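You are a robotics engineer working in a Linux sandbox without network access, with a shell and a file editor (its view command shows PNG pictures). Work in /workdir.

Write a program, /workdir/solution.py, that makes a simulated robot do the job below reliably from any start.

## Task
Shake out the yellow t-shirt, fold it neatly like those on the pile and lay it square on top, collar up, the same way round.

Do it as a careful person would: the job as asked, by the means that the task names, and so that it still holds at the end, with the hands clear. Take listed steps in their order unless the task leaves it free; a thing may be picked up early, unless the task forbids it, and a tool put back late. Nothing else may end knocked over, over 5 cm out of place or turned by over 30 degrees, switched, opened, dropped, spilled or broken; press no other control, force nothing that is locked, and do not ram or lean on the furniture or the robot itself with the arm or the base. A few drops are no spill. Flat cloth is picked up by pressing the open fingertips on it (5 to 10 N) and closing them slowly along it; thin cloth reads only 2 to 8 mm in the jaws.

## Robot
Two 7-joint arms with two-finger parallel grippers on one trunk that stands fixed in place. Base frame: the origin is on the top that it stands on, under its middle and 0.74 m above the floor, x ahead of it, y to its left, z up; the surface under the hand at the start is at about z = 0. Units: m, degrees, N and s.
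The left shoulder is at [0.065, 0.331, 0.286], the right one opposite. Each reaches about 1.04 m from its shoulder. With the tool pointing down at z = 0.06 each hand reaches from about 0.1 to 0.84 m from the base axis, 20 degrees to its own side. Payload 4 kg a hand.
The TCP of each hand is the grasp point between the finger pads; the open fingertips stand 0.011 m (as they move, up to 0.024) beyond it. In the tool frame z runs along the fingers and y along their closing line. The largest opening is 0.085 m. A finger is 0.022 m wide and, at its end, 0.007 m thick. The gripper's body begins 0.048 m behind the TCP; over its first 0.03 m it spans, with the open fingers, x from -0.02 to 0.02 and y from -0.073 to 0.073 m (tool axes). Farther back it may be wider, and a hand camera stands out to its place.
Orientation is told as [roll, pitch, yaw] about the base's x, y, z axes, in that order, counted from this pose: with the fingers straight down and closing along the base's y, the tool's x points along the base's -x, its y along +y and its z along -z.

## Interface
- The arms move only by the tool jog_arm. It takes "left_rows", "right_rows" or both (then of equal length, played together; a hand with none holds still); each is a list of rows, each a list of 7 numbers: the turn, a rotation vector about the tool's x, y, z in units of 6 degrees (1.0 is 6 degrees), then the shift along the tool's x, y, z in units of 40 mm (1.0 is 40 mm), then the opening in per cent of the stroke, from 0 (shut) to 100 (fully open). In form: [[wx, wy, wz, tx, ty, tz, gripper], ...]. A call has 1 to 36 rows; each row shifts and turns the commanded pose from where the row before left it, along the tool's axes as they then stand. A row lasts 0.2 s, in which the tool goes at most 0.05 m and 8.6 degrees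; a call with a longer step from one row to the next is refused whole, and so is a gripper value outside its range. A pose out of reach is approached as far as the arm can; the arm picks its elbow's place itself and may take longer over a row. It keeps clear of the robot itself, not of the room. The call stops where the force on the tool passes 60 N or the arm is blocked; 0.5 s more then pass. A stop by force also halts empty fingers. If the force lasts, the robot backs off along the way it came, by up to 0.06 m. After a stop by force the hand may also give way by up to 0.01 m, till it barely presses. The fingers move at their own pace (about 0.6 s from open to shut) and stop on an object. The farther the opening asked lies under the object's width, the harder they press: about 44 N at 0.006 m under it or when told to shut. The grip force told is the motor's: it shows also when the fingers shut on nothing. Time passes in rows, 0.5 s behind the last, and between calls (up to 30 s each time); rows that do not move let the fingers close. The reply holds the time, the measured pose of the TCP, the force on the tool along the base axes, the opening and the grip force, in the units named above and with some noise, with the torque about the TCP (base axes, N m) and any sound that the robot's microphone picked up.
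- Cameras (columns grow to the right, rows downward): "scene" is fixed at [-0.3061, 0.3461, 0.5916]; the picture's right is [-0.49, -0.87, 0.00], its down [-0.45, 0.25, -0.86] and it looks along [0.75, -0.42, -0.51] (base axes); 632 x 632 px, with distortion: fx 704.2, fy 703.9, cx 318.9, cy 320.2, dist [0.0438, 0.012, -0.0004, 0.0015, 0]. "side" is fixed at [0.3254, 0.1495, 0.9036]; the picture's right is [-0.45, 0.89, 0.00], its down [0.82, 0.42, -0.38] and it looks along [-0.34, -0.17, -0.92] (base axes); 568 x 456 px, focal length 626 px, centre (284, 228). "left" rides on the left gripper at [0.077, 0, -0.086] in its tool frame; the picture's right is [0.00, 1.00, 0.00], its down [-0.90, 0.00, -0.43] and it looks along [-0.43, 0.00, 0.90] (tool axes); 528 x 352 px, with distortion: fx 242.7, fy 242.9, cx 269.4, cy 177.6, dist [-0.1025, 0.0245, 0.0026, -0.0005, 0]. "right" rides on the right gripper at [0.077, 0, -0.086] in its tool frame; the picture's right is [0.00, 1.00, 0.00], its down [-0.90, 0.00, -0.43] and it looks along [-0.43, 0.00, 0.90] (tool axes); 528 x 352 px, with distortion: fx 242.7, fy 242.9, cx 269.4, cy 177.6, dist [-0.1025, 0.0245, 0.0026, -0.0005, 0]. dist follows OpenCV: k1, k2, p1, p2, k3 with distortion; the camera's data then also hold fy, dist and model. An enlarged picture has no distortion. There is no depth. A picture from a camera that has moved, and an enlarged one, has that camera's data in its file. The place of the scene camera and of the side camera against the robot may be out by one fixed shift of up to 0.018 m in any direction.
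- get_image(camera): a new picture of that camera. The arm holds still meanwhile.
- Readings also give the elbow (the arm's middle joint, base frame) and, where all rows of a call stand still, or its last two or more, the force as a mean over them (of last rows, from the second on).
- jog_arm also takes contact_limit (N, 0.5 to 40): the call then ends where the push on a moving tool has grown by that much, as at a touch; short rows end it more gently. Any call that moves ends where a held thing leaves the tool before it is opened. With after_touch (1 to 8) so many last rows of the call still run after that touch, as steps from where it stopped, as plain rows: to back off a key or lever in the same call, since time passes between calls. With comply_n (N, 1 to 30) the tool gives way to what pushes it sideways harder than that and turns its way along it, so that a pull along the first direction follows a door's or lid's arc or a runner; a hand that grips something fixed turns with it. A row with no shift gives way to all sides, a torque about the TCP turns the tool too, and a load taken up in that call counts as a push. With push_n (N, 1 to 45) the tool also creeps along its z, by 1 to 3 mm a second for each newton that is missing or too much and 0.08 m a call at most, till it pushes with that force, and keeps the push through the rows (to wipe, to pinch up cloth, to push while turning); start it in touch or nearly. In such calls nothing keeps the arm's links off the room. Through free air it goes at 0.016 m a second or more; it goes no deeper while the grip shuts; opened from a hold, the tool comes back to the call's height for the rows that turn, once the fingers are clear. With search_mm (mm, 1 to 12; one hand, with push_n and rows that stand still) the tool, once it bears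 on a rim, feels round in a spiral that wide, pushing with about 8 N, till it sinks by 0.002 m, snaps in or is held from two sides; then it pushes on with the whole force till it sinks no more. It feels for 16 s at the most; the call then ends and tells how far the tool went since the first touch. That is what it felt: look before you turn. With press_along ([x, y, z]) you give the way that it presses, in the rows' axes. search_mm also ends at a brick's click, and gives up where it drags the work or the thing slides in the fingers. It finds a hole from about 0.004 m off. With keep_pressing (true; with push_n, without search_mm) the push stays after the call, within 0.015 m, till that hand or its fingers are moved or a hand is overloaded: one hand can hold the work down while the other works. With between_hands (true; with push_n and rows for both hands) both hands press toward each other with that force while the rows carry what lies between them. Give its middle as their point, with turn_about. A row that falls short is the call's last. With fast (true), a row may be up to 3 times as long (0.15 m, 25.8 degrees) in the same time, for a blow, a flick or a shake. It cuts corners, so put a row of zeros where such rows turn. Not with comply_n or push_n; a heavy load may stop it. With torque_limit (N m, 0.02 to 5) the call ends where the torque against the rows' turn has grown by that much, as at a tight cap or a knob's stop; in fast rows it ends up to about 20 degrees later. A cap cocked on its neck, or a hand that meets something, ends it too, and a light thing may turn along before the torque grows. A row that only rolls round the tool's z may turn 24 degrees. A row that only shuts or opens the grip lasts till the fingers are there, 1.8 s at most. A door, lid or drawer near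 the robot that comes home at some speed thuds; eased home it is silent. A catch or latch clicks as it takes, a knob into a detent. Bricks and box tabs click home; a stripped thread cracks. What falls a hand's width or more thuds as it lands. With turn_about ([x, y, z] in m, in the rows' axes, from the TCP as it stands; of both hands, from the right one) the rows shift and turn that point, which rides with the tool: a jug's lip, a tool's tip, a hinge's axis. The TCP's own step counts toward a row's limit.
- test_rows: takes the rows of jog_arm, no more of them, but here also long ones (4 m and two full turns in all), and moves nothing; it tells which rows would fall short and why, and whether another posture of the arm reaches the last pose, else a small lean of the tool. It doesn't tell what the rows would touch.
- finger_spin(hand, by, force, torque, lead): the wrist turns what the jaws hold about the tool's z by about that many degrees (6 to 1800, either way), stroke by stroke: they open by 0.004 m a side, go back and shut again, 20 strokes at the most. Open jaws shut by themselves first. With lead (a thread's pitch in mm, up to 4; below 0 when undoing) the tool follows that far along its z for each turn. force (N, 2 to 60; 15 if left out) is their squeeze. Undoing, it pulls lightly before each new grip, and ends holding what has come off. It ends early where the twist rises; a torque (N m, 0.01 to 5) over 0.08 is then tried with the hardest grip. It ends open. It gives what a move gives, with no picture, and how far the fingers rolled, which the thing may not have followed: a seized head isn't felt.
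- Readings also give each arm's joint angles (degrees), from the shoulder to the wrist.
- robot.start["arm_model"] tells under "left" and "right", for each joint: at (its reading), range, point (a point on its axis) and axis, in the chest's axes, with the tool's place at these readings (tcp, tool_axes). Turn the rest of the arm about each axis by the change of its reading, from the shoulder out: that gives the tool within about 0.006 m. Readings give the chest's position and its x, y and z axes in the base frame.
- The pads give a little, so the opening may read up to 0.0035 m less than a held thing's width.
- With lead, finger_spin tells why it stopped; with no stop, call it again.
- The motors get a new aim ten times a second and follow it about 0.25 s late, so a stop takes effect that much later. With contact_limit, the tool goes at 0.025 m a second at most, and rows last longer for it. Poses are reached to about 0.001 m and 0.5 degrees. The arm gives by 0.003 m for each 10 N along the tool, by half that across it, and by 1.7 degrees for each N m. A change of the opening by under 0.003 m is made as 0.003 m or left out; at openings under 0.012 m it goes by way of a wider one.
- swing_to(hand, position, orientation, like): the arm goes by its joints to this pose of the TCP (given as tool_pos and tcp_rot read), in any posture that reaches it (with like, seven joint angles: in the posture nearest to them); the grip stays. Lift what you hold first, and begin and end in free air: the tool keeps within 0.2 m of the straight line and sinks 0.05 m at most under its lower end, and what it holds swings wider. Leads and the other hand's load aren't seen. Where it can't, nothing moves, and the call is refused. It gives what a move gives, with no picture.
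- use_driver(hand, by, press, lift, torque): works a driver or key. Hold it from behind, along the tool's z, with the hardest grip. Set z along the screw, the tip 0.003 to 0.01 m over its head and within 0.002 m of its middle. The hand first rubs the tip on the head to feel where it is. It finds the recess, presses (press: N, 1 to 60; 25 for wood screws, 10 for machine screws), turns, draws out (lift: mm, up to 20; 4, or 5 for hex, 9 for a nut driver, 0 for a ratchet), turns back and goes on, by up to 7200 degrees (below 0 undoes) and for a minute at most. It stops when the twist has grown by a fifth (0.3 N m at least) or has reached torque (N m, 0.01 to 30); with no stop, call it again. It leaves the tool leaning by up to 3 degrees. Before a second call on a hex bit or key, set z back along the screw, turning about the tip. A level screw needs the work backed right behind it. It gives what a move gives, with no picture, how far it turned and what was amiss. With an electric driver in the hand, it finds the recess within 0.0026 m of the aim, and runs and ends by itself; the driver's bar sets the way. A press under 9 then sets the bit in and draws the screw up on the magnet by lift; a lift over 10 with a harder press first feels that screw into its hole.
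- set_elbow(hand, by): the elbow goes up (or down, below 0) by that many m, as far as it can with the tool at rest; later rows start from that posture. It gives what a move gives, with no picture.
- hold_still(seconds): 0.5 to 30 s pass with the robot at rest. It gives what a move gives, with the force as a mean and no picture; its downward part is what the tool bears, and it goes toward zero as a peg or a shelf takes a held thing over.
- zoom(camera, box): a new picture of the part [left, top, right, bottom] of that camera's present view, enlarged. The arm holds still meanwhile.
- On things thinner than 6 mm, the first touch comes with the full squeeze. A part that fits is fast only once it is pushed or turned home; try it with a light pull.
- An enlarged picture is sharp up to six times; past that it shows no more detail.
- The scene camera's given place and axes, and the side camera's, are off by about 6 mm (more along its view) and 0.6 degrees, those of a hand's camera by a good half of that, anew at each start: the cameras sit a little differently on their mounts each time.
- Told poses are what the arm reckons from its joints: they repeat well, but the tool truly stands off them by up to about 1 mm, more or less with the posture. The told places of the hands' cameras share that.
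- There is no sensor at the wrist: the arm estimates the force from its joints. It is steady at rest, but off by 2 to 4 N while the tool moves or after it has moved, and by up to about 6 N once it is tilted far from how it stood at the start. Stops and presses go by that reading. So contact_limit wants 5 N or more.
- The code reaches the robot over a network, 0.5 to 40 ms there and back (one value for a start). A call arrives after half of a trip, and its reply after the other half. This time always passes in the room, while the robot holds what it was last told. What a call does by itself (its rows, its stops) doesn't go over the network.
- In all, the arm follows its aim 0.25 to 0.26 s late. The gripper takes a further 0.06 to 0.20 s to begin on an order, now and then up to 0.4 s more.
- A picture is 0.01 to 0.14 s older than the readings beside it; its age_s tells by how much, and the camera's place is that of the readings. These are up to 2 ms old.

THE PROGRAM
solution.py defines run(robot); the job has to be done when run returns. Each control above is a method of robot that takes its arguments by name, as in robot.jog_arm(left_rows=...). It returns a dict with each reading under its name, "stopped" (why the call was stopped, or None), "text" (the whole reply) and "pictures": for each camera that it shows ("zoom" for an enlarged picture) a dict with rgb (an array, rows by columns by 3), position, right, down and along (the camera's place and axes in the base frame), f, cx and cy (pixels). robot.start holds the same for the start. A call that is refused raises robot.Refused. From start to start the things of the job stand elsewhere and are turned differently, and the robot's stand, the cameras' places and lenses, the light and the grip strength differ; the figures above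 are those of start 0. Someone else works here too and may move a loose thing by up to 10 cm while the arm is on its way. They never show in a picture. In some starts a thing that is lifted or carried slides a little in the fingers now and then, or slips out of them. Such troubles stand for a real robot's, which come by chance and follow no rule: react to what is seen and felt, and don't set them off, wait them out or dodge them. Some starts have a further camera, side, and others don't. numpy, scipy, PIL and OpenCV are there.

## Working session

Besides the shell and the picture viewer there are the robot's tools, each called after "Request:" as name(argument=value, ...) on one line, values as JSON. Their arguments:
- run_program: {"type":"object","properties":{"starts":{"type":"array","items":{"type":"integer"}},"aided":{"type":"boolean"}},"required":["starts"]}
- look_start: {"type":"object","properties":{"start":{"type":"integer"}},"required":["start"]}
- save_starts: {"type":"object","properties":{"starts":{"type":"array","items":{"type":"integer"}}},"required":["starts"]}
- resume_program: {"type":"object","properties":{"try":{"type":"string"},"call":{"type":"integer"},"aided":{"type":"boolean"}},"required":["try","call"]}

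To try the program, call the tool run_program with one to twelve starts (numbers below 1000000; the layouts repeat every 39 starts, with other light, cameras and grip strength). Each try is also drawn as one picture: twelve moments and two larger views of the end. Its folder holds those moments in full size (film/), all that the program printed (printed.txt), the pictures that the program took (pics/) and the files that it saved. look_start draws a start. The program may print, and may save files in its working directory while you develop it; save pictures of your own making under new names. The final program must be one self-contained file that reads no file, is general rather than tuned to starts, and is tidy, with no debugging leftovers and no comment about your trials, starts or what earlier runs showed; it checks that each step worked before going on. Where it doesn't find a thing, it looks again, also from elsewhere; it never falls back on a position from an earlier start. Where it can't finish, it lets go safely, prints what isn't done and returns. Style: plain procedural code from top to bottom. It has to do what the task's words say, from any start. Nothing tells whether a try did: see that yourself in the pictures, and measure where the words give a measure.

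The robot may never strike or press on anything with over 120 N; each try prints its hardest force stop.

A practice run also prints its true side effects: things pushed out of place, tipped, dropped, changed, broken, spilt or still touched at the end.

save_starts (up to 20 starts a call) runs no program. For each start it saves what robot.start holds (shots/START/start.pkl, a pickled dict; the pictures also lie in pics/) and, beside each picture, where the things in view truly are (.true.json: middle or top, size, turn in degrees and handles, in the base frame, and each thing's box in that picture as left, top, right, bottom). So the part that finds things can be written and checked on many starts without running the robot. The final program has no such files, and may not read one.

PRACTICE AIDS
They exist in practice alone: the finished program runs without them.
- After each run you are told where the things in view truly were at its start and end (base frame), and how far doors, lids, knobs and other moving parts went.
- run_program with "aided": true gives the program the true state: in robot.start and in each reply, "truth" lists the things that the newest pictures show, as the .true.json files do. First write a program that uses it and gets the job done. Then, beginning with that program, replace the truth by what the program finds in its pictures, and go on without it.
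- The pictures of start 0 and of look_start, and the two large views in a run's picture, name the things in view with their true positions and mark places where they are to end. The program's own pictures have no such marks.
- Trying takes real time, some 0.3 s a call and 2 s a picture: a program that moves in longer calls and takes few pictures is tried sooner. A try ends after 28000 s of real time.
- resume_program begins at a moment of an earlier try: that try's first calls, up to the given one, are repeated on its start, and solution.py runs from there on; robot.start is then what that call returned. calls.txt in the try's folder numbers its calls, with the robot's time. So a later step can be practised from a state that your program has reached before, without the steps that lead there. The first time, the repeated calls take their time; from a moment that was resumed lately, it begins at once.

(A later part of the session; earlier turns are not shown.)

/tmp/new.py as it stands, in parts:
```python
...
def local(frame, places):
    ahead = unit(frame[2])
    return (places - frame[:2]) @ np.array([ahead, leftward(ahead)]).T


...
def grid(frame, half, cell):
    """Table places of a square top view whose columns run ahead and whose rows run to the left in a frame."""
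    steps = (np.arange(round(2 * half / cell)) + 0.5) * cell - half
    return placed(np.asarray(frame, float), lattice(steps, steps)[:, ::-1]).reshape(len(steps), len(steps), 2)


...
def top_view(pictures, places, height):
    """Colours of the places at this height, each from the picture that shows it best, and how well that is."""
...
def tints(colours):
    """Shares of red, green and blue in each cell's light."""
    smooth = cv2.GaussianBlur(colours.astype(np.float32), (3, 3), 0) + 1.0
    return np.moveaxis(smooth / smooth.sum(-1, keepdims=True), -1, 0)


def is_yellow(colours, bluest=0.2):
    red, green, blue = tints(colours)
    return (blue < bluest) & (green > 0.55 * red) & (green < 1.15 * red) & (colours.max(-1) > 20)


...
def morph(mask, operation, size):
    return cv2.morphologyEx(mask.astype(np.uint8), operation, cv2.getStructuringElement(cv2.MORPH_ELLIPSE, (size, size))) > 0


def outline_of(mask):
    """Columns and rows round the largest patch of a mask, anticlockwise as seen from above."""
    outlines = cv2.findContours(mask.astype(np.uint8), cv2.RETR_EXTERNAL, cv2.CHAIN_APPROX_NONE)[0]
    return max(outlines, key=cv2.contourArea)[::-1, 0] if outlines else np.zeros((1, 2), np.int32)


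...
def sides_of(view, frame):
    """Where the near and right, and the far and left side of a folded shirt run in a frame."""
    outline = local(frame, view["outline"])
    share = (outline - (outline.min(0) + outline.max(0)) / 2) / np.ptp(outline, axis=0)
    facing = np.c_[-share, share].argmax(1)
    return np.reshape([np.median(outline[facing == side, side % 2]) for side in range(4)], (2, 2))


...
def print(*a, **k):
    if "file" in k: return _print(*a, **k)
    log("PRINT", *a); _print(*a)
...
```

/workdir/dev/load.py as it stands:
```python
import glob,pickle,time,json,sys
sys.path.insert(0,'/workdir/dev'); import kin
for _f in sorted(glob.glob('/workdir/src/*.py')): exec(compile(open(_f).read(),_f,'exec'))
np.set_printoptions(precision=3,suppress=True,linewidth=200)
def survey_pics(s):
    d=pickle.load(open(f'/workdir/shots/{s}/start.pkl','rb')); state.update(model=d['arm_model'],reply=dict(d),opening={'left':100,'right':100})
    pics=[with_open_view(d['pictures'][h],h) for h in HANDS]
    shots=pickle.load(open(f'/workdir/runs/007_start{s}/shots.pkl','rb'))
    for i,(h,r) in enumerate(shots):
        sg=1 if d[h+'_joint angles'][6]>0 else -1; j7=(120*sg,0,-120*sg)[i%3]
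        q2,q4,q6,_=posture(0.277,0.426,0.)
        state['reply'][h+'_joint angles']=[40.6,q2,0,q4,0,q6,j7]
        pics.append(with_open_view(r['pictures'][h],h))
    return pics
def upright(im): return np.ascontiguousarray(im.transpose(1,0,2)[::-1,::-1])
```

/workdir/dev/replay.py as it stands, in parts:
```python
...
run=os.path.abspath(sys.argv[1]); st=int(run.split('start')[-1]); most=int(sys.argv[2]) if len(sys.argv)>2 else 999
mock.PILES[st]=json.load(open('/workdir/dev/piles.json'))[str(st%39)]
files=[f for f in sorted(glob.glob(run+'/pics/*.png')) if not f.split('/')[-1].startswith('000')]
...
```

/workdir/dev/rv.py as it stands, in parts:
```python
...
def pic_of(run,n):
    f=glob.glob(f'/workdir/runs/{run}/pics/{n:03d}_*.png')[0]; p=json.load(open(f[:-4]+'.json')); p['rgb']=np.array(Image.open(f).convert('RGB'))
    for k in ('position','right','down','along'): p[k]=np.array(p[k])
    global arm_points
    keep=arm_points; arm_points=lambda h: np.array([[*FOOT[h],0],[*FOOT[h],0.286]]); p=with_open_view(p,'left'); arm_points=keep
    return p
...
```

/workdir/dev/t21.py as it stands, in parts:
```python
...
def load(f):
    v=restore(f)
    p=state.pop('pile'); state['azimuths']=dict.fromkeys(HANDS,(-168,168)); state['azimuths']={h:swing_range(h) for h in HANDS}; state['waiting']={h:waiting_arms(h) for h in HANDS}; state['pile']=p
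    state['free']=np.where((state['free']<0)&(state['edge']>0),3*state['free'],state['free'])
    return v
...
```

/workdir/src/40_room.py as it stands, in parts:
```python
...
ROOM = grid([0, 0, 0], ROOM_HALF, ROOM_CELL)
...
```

Request:
run_program(starts=[712612,352665,176413,462329,330803,344799,172565,496099,996903,963064,370872,277673])

```text
start 712612: the program ran to its end; ended at 409 s after 146 calls; force stops 0; side effects: none; picture: runs/036_start712612/film.png
truly, at the start (base frame, m): yellow t-shirt middle [0.378, 0.223, 0.03], its own corners (two of the hem, then the upper outer ends) [[0.312, 0.269, 0.002], [0.357, 0.2, 0.005], [0.337, 0.147, 0.001], [0.356, 0.326, 0.001]], the middle of its top edge [0.462, 0.166, 0.009], 17% lying open; folded red t-shirt middle [0.347, -0.27, 0.052], turned -90.0 degrees; folded cream t-shirt middle [0.358, -0.271, 0.031], turned -89.0 degrees; folded green t-shirt middle [0.35, -0.268, 0.01], turned -91.0 degrees
truly, at the end (base frame, m): yellow t-shirt middle [0.333, -0.267, 0.075], its own corners (two of the hem, then the upper outer ends) [[0.423, -0.222, 0.068], [0.406, -0.346, 0.076], [0.362, -0.329, 0.073], [0.376, -0.304, 0.073]], the middle of its top edge [0.472, -0.251, 0.054], 31% lying open; folded red t-shirt middle [0.347, -0.27, 0.052], turned -90.0 degrees; folded cream t-shirt middle [0.358, -0.271, 0.031], turned -89.0 degrees
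The yellow shirt lies folded on the pile.

start 352665: the program ran to its end; ended at 1482 s after 524 calls; force stops 0; side effects: none; picture: runs/036_start352665/film.png
truly, at the start (base frame, m): yellow t-shirt middle [0.263, -0.068, 0.03], its own corners (two of the hem, then the upper outer ends) [[0.251, 0.011, 0.002], [0.232, -0.069, 0.005], [0.18, -0.091, 0.001], [0.323, 0.018, 0.001]], the middle of its top edge [0.28, -0.169, 0.009], 17% lying open
truly, at the end (base frame, m): yellow t-shirt middle [-0.223, 0.011, 0.076], its own corners (two of the hem, then the upper outer ends) [[-0.216, -0.065, 0.071], [-0.278, -0.115, 0.094], [-0.269, -0.034, 0.077], [-0.131, 0.014, 0.098]], the middle of its top edge [-0.219, -0.085, 0.07], 23% lying open; folded red t-shirt middle [-0.22, -0.047, 0.052], turned 180.0 degrees
a stroke is left out: the arms have no room for the next step
not done: the collar does not show in the middle on top
a stroke is left out: the arms have no room for the next step
not done: the collar does not show in the middle on top
trying again: the fingers did not get hold of the cloth
a stroke is left out: the arms have no room for the next step
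not done: the collar does not show in the middle on top
The job is not done: the yellow shirt does not lie neatly folded on the pile.

start 176413: the program ran to its end; ended at 490 s after 166 calls; force stops 0; side effects: none; picture: runs/036_start176413/film.png
truly, at the start (base frame, m): yellow t-shirt middle [0.359, 0.048, 0.03], its own corners (two of the hem, then the upper outer ends) [[0.279, 0.039, 0.002], [0.359, 0.017, 0.005], [0.379, -0.036, 0.001], [0.275, 0.111, 0.001]], the middle of its top edge [0.46, 0.061, 0.009], 18% lying open; folded red t-shirt middle [0.613, -0.335, 0.052], turned -45.0 degrees; folded cream t-shirt middle [0.622, -0.327, 0.031], turned -44.0 degrees; folded green t-shirt middle [0.613, -0.331, 0.01], turned -46.0 degrees
truly, at the end (base frame, m): yellow t-shirt middle [0.604, -0.342, 0.074], its own corners (two of the hem, then the upper outer ends) [[0.613, -0.223, 0.069], [0.717, -0.31, 0.067], [0.678, -0.337, 0.07], [0.569, -0.278, 0.078]], the middle of its top edge [0.694, -0.235, 0.057], 31% lying open; folded red t-shirt middle [0.613, -0.335, 0.052], turned -45.0 degrees; folded cream t-shirt middle [0.622, -0.327, 0.031], turned -44.0 degrees
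trying again: the fingers did not get hold of the cloth
The yellow shirt lies folded on the pile.

start 462329: the program ran to its end; ended at 879 s after 329 calls; force stops 0; side effects: none; picture: runs/036_start462329/film.png
truly, at the start (base frame, m): yellow t-shirt middle [0.501, 0.077, 0.03], its own corners (two of the hem, then the upper outer ends) [[0.51, -0.003, 0.002], [0.532, 0.077, 0.005], [0.585, 0.097, 0.001], [0.438, -0.007, 0.001]], the middle of its top edge [0.488, 0.178, 0.009], 18% lying open
truly, at the end (base frame, m): yellow t-shirt middle [0.916, 0.033, 0.075], its own corners (two of the hem, then the upper outer ends) [[0.853, 0.135, 0.067], [1.033, 0.097, 0.052], [0.945, 0.111, 0.068], [0.885, 0.059, 0.074]], the middle of its top edge [0.912, 0.173, 0.057], 30% lying open
not done: the shirt does not lie square on the pile
trying again: the cloth is not in the fingers
The yellow shirt lies folded on the pile.

start 330803: the program ran to its end; ended at 495 s after 177 calls; force stops 0; side effects: none; picture: runs/036_start330803/film.png
truly, at the start (base frame, m): yellow t-shirt middle [0.368, -0.081, 0.03], its own corners (two of the hem, then the upper outer ends) [[0.309, -0.136, 0.002], [0.386, -0.106, 0.005], [0.434, -0.138, 0.001], [0.263, -0.08, 0.001]], the middle of its top edge [0.442, -0.011, 0.009], 18% lying open; folded red t-shirt middle [0.613, -0.405, 0.052], turned -45.0 degrees; folded cream t-shirt middle [0.622, -0.397, 0.031], turned -44.0 degrees; folded green t-shirt middle [0.613, -0.401, 0.01], turned -46.0 degrees
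truly, at the end (base frame, m): yellow t-shirt middle [0.603, -0.417, 0.075], its own corners (two of the hem, then the upper outer ends) [[0.617, -0.287, 0.077], [0.703, -0.389, 0.07], [0.708, -0.412, 0.074], [0.612, -0.371, 0.067]], the middle of its top edge [0.682, -0.307, 0.064], 30% lying open; folded red t-shirt middle [0.613, -0.405, 0.052], turned -45.0 degrees; folded cream t-shirt middle [0.622, -0.397, 0.031], turned -44.0 degrees
trying again: the fingers did not get hold of the cloth
The yellow shirt lies folded on the pile.

start 344799: the program ran to its end; ended at 680 s after 227 calls; force stops 0; side effects: none; picture: runs/036_start344799/film.png
truly, at the start (base frame, m): yellow t-shirt middle [0.197, 0.039, 0.03], its own corners (two of the hem, then the upper outer ends) [[0.125, 0.004, 0.002], [0.208, 0.01, 0.005], [0.244, -0.034, 0.001], [0.097, 0.071, 0.001]], the middle of its top edge [0.288, 0.085, 0.009], 18% lying open; folded red t-shirt middle [0.472, -0.264, 0.052], turned -45.0 degrees; folded cream t-shirt middle [0.48, -0.256, 0.031], turned -44.0 degrees; folded green t-shirt middle [0.472, -0.26, 0.01], turned -46.0 degrees
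truly, at the end (base frame, m): yellow t-shirt middle [0.462, -0.274, 0.075], its own corners (two of the hem, then the upper outer ends) [[0.47, -0.152, 0.068], [0.54, -0.292, 0.074], [0.529, -0.246, 0.068], [0.451, -0.213, 0.067]], the middle of its top edge [0.559, -0.171, 0.055], 30% lying open; folded red t-shirt middle [0.472, -0.264, 0.052], turned -45.0 degrees; folded cream t-shirt middle [0.48, -0.256, 0.031], turned -44.0 degrees; folded green t-shirt middle [0.472, -0.26, 0.01], turned -46.0 degrees
trying again: the fingers did not get hold of the cloth
The yellow shirt lies folded on the pile.

start 172565: the program ran to its end; ended at 565 s after 193 calls; force stops 0; side effects: none; picture: runs/036_start172565/film.png
truly, at the start (base frame, m): yellow t-shirt middle [0.388, 0.123, 0.03], its own corners (two of the hem, then the upper outer ends) [[0.308, 0.134, 0.002], [0.38, 0.093, 0.005], [0.385, 0.036, 0.001], [0.322, 0.205, 0.001]], the middle of its top edge [0.489, 0.109, 0.009], 18% lying open; folded red t-shirt middle [0.297, -0.32, 0.052], turned -90.0 degrees; folded cream t-shirt middle [0.308, -0.321, 0.031], turned -89.0 degrees; folded green t-shirt middle [0.3, -0.318, 0.01], turned -91.0 degrees
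truly, at the end (base frame, m): yellow t-shirt middle [0.286, -0.33, 0.074], its own corners (two of the hem, then the upper outer ends) [[0.381, -0.265, 0.068], [0.372, -0.392, 0.066], [0.296, -0.429, 0.075], [0.313, -0.297, 0.073]], the middle of its top edge [0.425, -0.333, 0.057], 30% lying open; folded red t-shirt middle [0.297, -0.32, 0.052], turned -90.0 degrees; folded cream t-shirt middle [0.308, -0.321, 0.031], turned -89.0 degrees
trying again: the arms have no room to carry the folded shirt to the pile
trying again: the arms have no room to carry the folded shirt to the pile
trying again: the arms have no room to carry the folded shirt to the pile
trying again: the arms have no room to carry the folded shirt to the pile
trying again: the arms have no room to carry the folded shirt to the pile
The yellow shirt lies folded on the pile.

start 496099: the program ran to its end; ended at 421 s after 159 calls; force stops 0; side effects: none; picture: runs/036_start496099/film.png
truly, at the start (base frame, m): yellow t-shirt middle [0.366, 0.17, 0.03], its own corners (two of the hem, then the upper outer ends) [[0.286, 0.179, 0.002], [0.358, 0.139, 0.005], [0.366, 0.083, 0.001], [0.298, 0.25, 0.001]], the middle of its top edge [0.467, 0.159, 0.009], 18% lying open; folded red t-shirt middle [0.297, -0.27, 0.052], turned -90.0 degrees; folded cream t-shirt middle [0.308, -0.271, 0.031], turned -89.0 degrees; folded green t-shirt middle [0.3, -0.268, 0.01], turned -91.0 degrees
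truly, at the end (base frame, m): yellow t-shirt middle [0.29, -0.261, 0.073], its own corners (two of the hem, then the upper outer ends) [[0.382, -0.188, 0.071], [0.376, -0.317, 0.07], [0.326, -0.345, 0.072], [0.33, -0.312, 0.076]], the middle of its top edge [0.424, -0.25, 0.05], 29% lying open; folded red t-shirt middle [0.297, -0.27, 0.052], turned -90.0 degrees; folded cream t-shirt middle [0.308, -0.271, 0.031], turned -89.0 degrees
The yellow shirt lies folded on the pile.

start 996903: the program ran to its end; ended at 455 s after 160 calls; force stops 0; side effects: none; picture: runs/036_start996903/film.png
truly, at the start (base frame, m): yellow t-shirt middle [0.418, 0.046, 0.03], its own corners (two of the hem, then the upper outer ends) [[0.339, 0.059, 0.002], [0.41, 0.016, 0.005], [0.414, -0.041, 0.001], [0.355, 0.129, 0.001]], the middle of its top edge [0.519, 0.031, 0.009], 18% lying open; folded red t-shirt middle [0.347, -0.42, 0.052], turned -90.0 degrees; folded cream t-shirt middle [0.358, -0.421, 0.031], turned -89.0 degrees; folded green t-shirt middle [0.349, -0.418, 0.01], turned -91.0 degrees
truly, at the end (base frame, m): yellow t-shirt middle [0.343, -0.416, 0.074], its own corners (two of the hem, then the upper outer ends) [[0.427, -0.351, 0.067], [0.426, -0.485, 0.072], [0.402, -0.472, 0.076], [0.403, -0.383, 0.073]], the middle of its top edge [0.477, -0.414, 0.049], 30% lying open; folded red t-shirt middle [0.346, -0.42, 0.052], turned -90.0 degrees; folded cream t-shirt middle [0.358, -0.421, 0.031], turned -89.0 degrees
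The yellow shirt lies folded on the pile.

start 963064: the program ran to its end; ended at 416 s after 150 calls; force stops 0; side effects: none; picture: runs/036_start963064/film.png
truly, at the start (base frame, m): yellow t-shirt middle [0.435, 0.026, 0.03], its own corners (two of the hem, then the upper outer ends) [[0.364, 0.063, 0.002], [0.418, 0.0, 0.005], [0.405, -0.055, 0.001], [0.401, 0.125, 0.001]], the middle of its top edge [0.527, -0.02, 0.009], 18% lying open; folded red t-shirt middle [0.347, -0.42, 0.052], turned -90.0 degrees; folded cream t-shirt middle [0.358, -0.421, 0.031], turned -89.0 degrees; folded green t-shirt middle [0.349, -0.418, 0.01], turned -91.0 degrees
truly, at the end (base frame, m): yellow t-shirt middle [0.34, -0.423, 0.073], its own corners (two of the hem, then the upper outer ends) [[0.411, -0.349, 0.067], [0.397, -0.497, 0.067], [0.386, -0.473, 0.072], [0.404, -0.384, 0.065]], the middle of its top edge [0.479, -0.43, 0.036], 31% lying open
The yellow shirt lies folded on the pile.

start 370872: the program ran to its end; ended at 654 s after 228 calls; force stops 0; side effects: none; picture: runs/036_start370872/film.png
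truly, at the start (base frame, m): yellow t-shirt middle [0.26, -0.082, 0.03], its own corners (two of the hem, then the upper outer ends) [[0.18, -0.09, 0.002], [0.259, -0.113, 0.005], [0.278, -0.166, 0.001], [0.177, -0.018, 0.001]], the middle of its top edge [0.361, -0.071, 0.009], 18% lying open; folded red t-shirt middle [0.542, -0.405, 0.052], turned -45.0 degrees; folded cream t-shirt middle [0.551, -0.397, 0.031], turned -44.0 degrees; folded green t-shirt middle [0.542, -0.401, 0.01], turned -46.0 degrees
truly, at the end (base frame, m): yellow t-shirt middle [0.533, -0.415, 0.073], its own corners (two of the hem, then the upper outer ends) [[0.553, -0.289, 0.073], [0.631, -0.368, 0.07], [0.64, -0.412, 0.083], [0.546, -0.415, 0.073]], the middle of its top edge [0.607, -0.306, 0.064], 31% lying open; folded red t-shirt middle [0.542, -0.405, 0.052], turned -45.0 degrees; folded cream t-shirt middle [0.551, -0.397, 0.031], turned -44.0 degrees
The yellow shirt lies folded on the pile.

start 277673: the program ran to its end; ended at 576 s after 203 calls; force stops 0; side effects: none; picture: runs/036_start277673/film.png
truly, at the start (base frame, m): yellow t-shirt middle [0.438, 0.204, 0.03], its own corners (two of the hem, then the upper outer ends) [[0.36, 0.224, 0.002], [0.427, 0.175, 0.005], [0.427, 0.119, 0.001], [0.382, 0.293, 0.001]], the middle of its top edge [0.538, 0.181, 0.009], 18% lying open; folded red t-shirt middle [0.347, -0.27, 0.052], turned -90.0 degrees; folded cream t-shirt middle [0.358, -0.271, 0.031], turned -89.0 degrees; folded green t-shirt middle [0.35, -0.268, 0.01], turned -91.0 degrees
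truly, at the end (base frame, m): yellow t-shirt middle [0.317, -0.271, 0.074], its own corners (two of the hem, then the upper outer ends) [[0.411, -0.213, 0.07], [0.404, -0.318, 0.069], [0.373, -0.275, 0.079], [0.336, -0.222, 0.071]], the middle of its top edge [0.453, -0.251, 0.064], 29% lying open; folded red t-shirt middle [0.347, -0.27, 0.052], turned -90.0 degrees; folded cream t-shirt middle [0.358, -0.271, 0.031], turned -89.0 degrees
The yellow shirt lies folded on the pile.
```

```bash
cd /workdir; python3 dev/ends.py v/a.png $(for s in 712612 352665 176413 462329 330803 344799 172565 496099 996903 963064 370872 277673; do echo runs/036_start$s; done)
```

```text
(no output)
```

View /workdir/v/a.png

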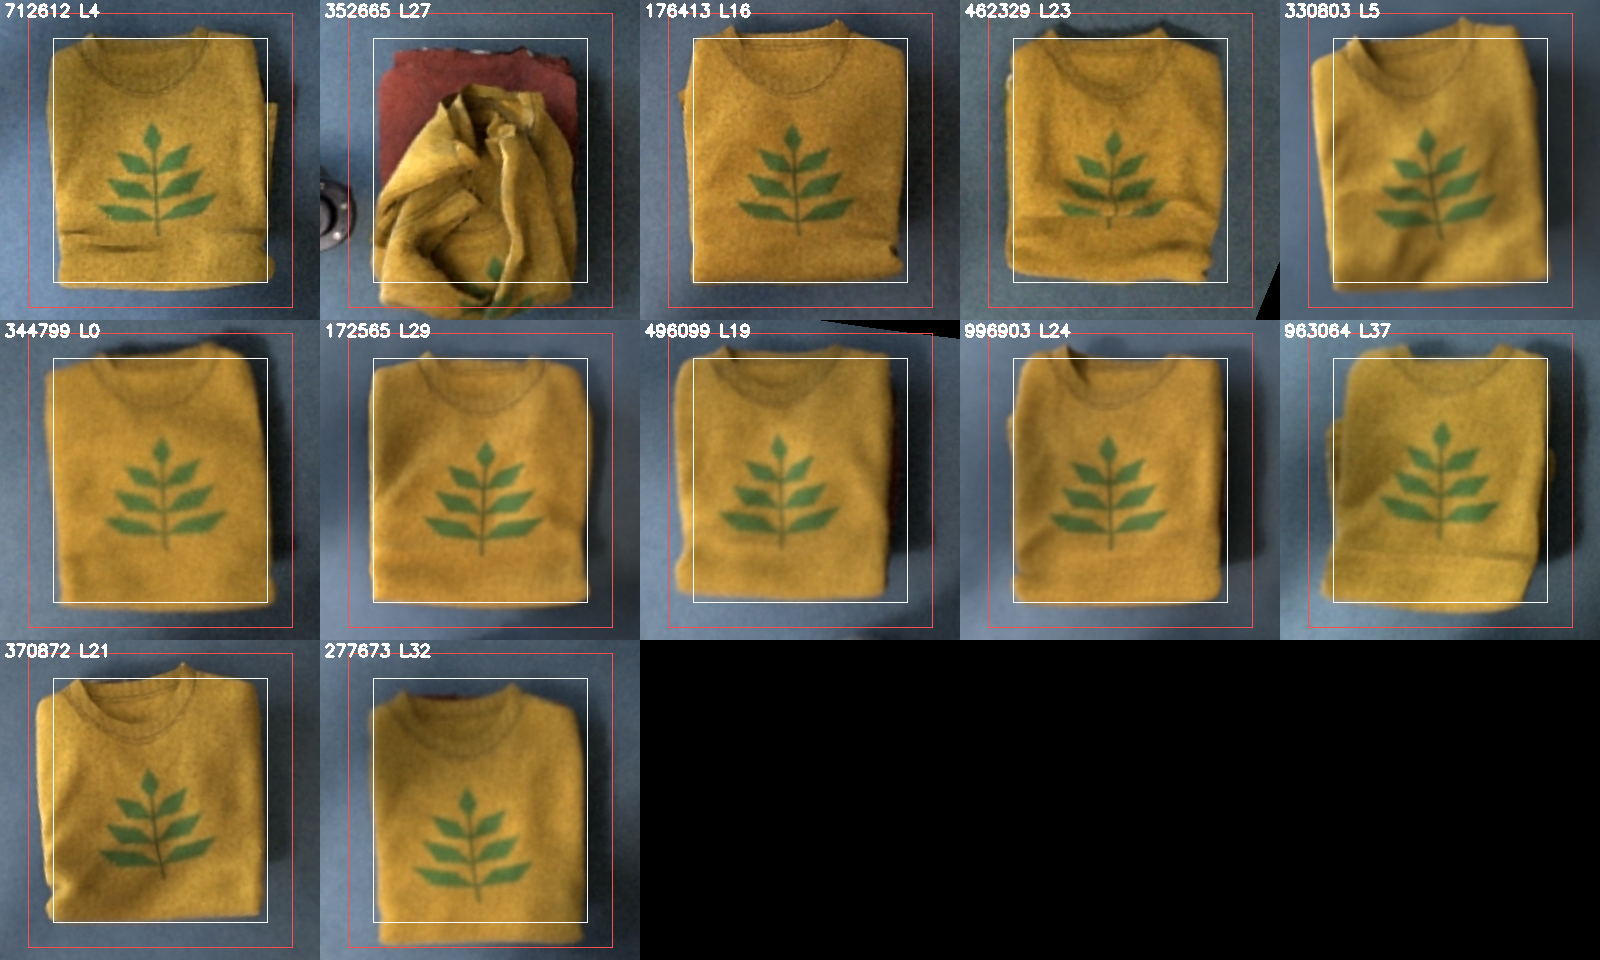

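```bash
cd /workdir; cat > /tmp/g.py <<'E'
exec(open('/workdir/dev/rv.py').read())
P=json.load(open('/workdir/dev/piles.json'))
for st in (712612,176413,462329,330803,344799,172565,496099,996903,963064,370872,277673):
    run=f'036_start{st}'; fr=np.array(P[str(st%39)],float); n=int(sorted(glob.glob(f'/workdir/runs/{run}/pics/*.png'))[-1].split('/')[-1][:3]); p=pic_of(run,n)
    pl=grid(fr,0.18,0.001); c,w=top_view([p],pl,0.075); u=np.median(tints(c)[2][is_yellow(c)]); m=morph(is_yellow(c,u+0.08),cv2.MORPH_CLOSE,9); o=outline_of(morph(m,cv2.MORPH_OPEN,5)); v={'outline':pl[o[:,1],o[:,0]]}
    s=sides_of(v,fr); L=local(fr,v['outline']); half=np.array([0.122,0.1075])
    print(st,'L%d'%(st%39),'size-pile cm',(100*(s[1]-s[0]-2*half)).round(1),'sides beyond cm',(100*(s*[[-1],[1]]-half)).round(1).ravel(),'extreme',(100*np.r_[-L.min(0)-half,L.max(0)-half]).round(1),'sticks out',(100*np.max([s[0]-L.min(0),L.max(0)-s[1]])).round(1))
E
python3 /tmp/g.py; cat > /tmp/f.py <<'E'
exec(open('/workdir/dev/rv.py').read()); T=[]
P=json.load(open('/workdir/dev/piles.json'))
run='036_start352665'; fr=np.array(P['27']); fs=[f for f in sorted(glob.glob(f'/workdir/runs/{run}/pics/*.json')) if '000_' not in f][10:]
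for f in fs:
    p=pic_of(run,int(f.split('/')[-1][:3])); c,w=top_view([p],ROOM,0.01); m=is_yellow(c)&(w>0.3)&(np.abs(local(fr,ROOM)[...,0]+0.03)<0.4)
    if m.sum()<200: continue
    im=upright(top_view([p],grid([*np.median(ROOM[m],0),0],0.3,0.0034),0.03)[0]); cv2.putText(im,f.split('/')[-1][:5],(3,14),0,0.5,(255,255,255),1); T.append(im)
while len(T)%9: T.append(T[0]*0)
cv2.imwrite('/workdir/v/a.png',np.vstack([np.hstack(T[i:i+9]) for i in range(0,len(T),9)])[...,::-1])
E
python3 /tmp/f.py
```

```text
712612 L4 size-pile cm [0.4 0.1] sides beyond cm [ 0.5  0.3 -0.1 -0.2] extreme [0.8 1.2 1.  0.3] sticks out 1.0
176413 L16 size-pile cm [ 0.5 -0. ] sides beyond cm [ 0.  -0.2  0.4  0.2] extreme [0.3 0.3 1.6 1.3] sticks out 1.1
462329 L23 size-pile cm [-0.4 -0.2] sides beyond cm [-0.4 -0.5 -0.1  0.3] extreme [0.1 0.1 0.9 0.6] sticks out 0.9
330803 L5 size-pile cm [0.9 0.5] sides beyond cm [ 0.7 -0.6  0.3  1.1] extreme [0.8 0.2 1.8 1.9] sticks out 1.5
344799 L0 size-pile cm [0.9 0.1] sides beyond cm [ 0.7  0.3  0.3 -0.2] extreme [0.9 0.9 1.5 0.5] sticks out 1.2
172565 L29 size-pile cm [-0.1  0.1] sides beyond cm [ 0.4  0.1 -0.5  0. ] extreme [0.6 0.7 0.2 0.2] sticks out 0.6
496099 L19 size-pile cm [ 0.  -0.3] sides beyond cm [-0.6 -1.7  0.6  1.4] extreme [-0.3 -1.   1.2  1.7] sticks out 0.7
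996903 L24 size-pile cm [ 0.2 -0.6] sides beyond cm [ 0.3 -0.4 -0.1 -0.2] extreme [ 0.4 -0.1  1.   0.3] sticks out 1.0
963064 L37 size-pile cm [0.8 0.2] sides beyond cm [0.6 0.1 0.3 0.1] extreme [1.  0.8 1.2 0.9] sticks out 0.9
370872 L21 size-pile cm [-0.5  0.6] sides beyond cm [-0.2 -0.4 -0.2  1. ] extreme [-0.   0.   1.2  1.4] sticks out 1.5
277673 L32 size-pile cm [ 0.  -0.5] sides beyond cm [ 1.9 -0.1 -1.9 -0.4] extreme [ 2.1 -0.  -0.9  0.1] sticks out 1.1
```

View /workdir/v/a.png

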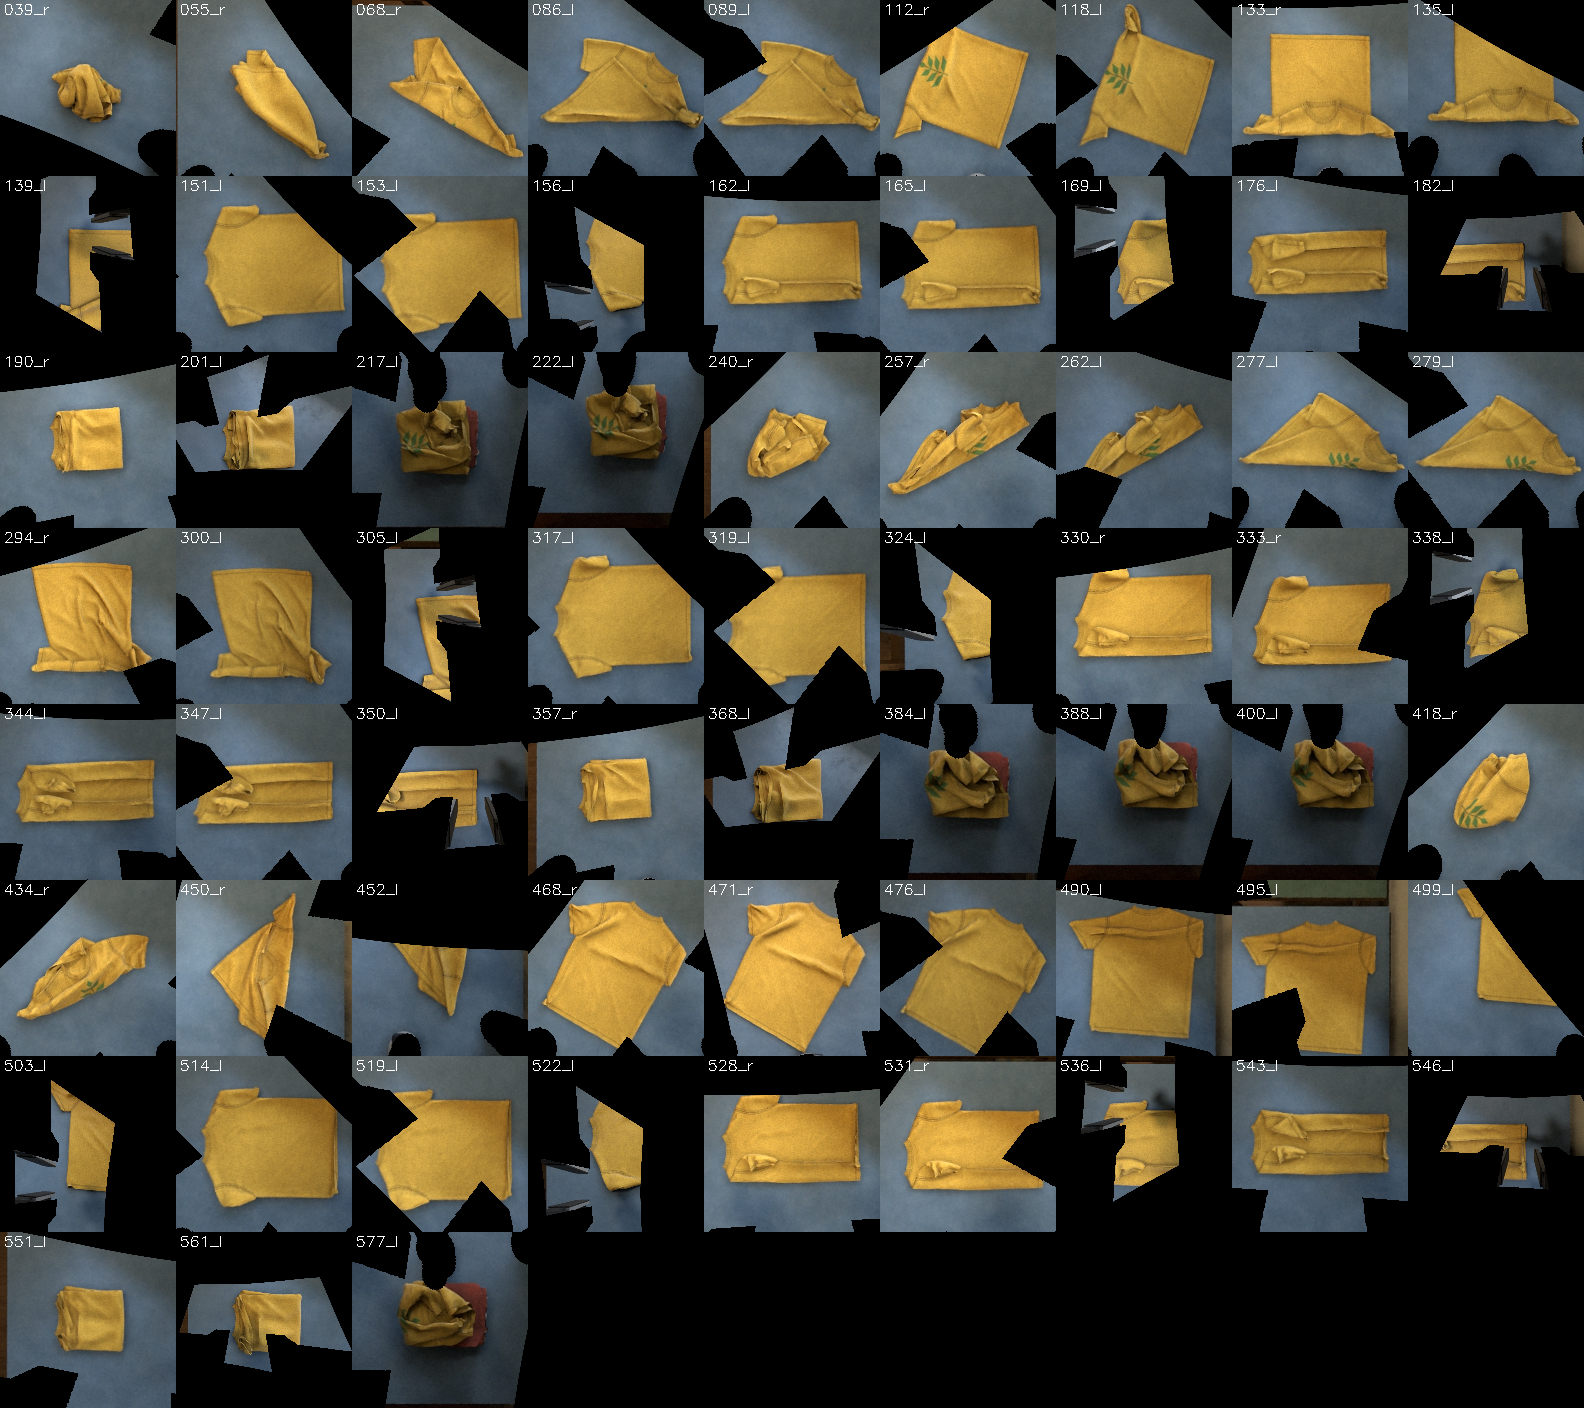

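```bash
cd /workdir; cmp solution.py runs/036_start462329/solution.py && echo "same as tested"; grep -n -i -E "open\(|pickle|truth|debug|trial|start [0-9]|TODO" solution.py | grep -v "def open_up\|with_open_view" | head; grep -c "" solution.py; grep -l -i "blocked" runs/036_*/printed.txt; python3 - <<'E'
from PIL import Image
T=[]
for s in (462329,277673):
    im=Image.open(f'/workdir/runs/036_start{s}/film.png').convert('RGB'); w,h=im.size; print(im.size); T.append(im.crop((0,int(h*0.55),w,h)))
S=Image.new('RGB',(T[0].width,sum(t.height for t in T))); y=0
for t in T: S.paste(t,(0,y)); y+=t.height
S.thumbnail((1500,1500)); S.save('/workdir/v/a.png')
E
```

```text
same as tested
1655
(1280, 1000)
(1280, 1000)
```

View /workdir/v/a.png

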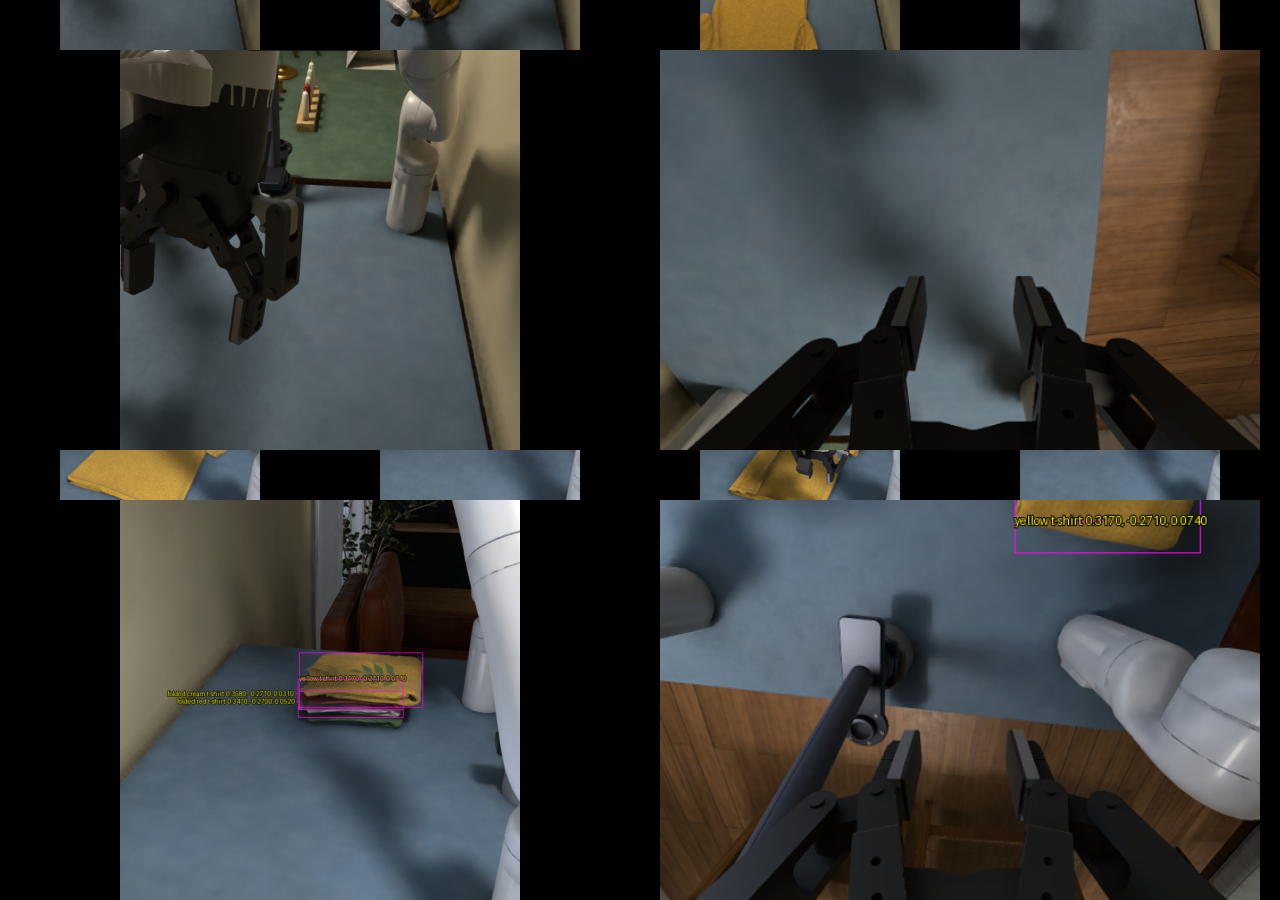

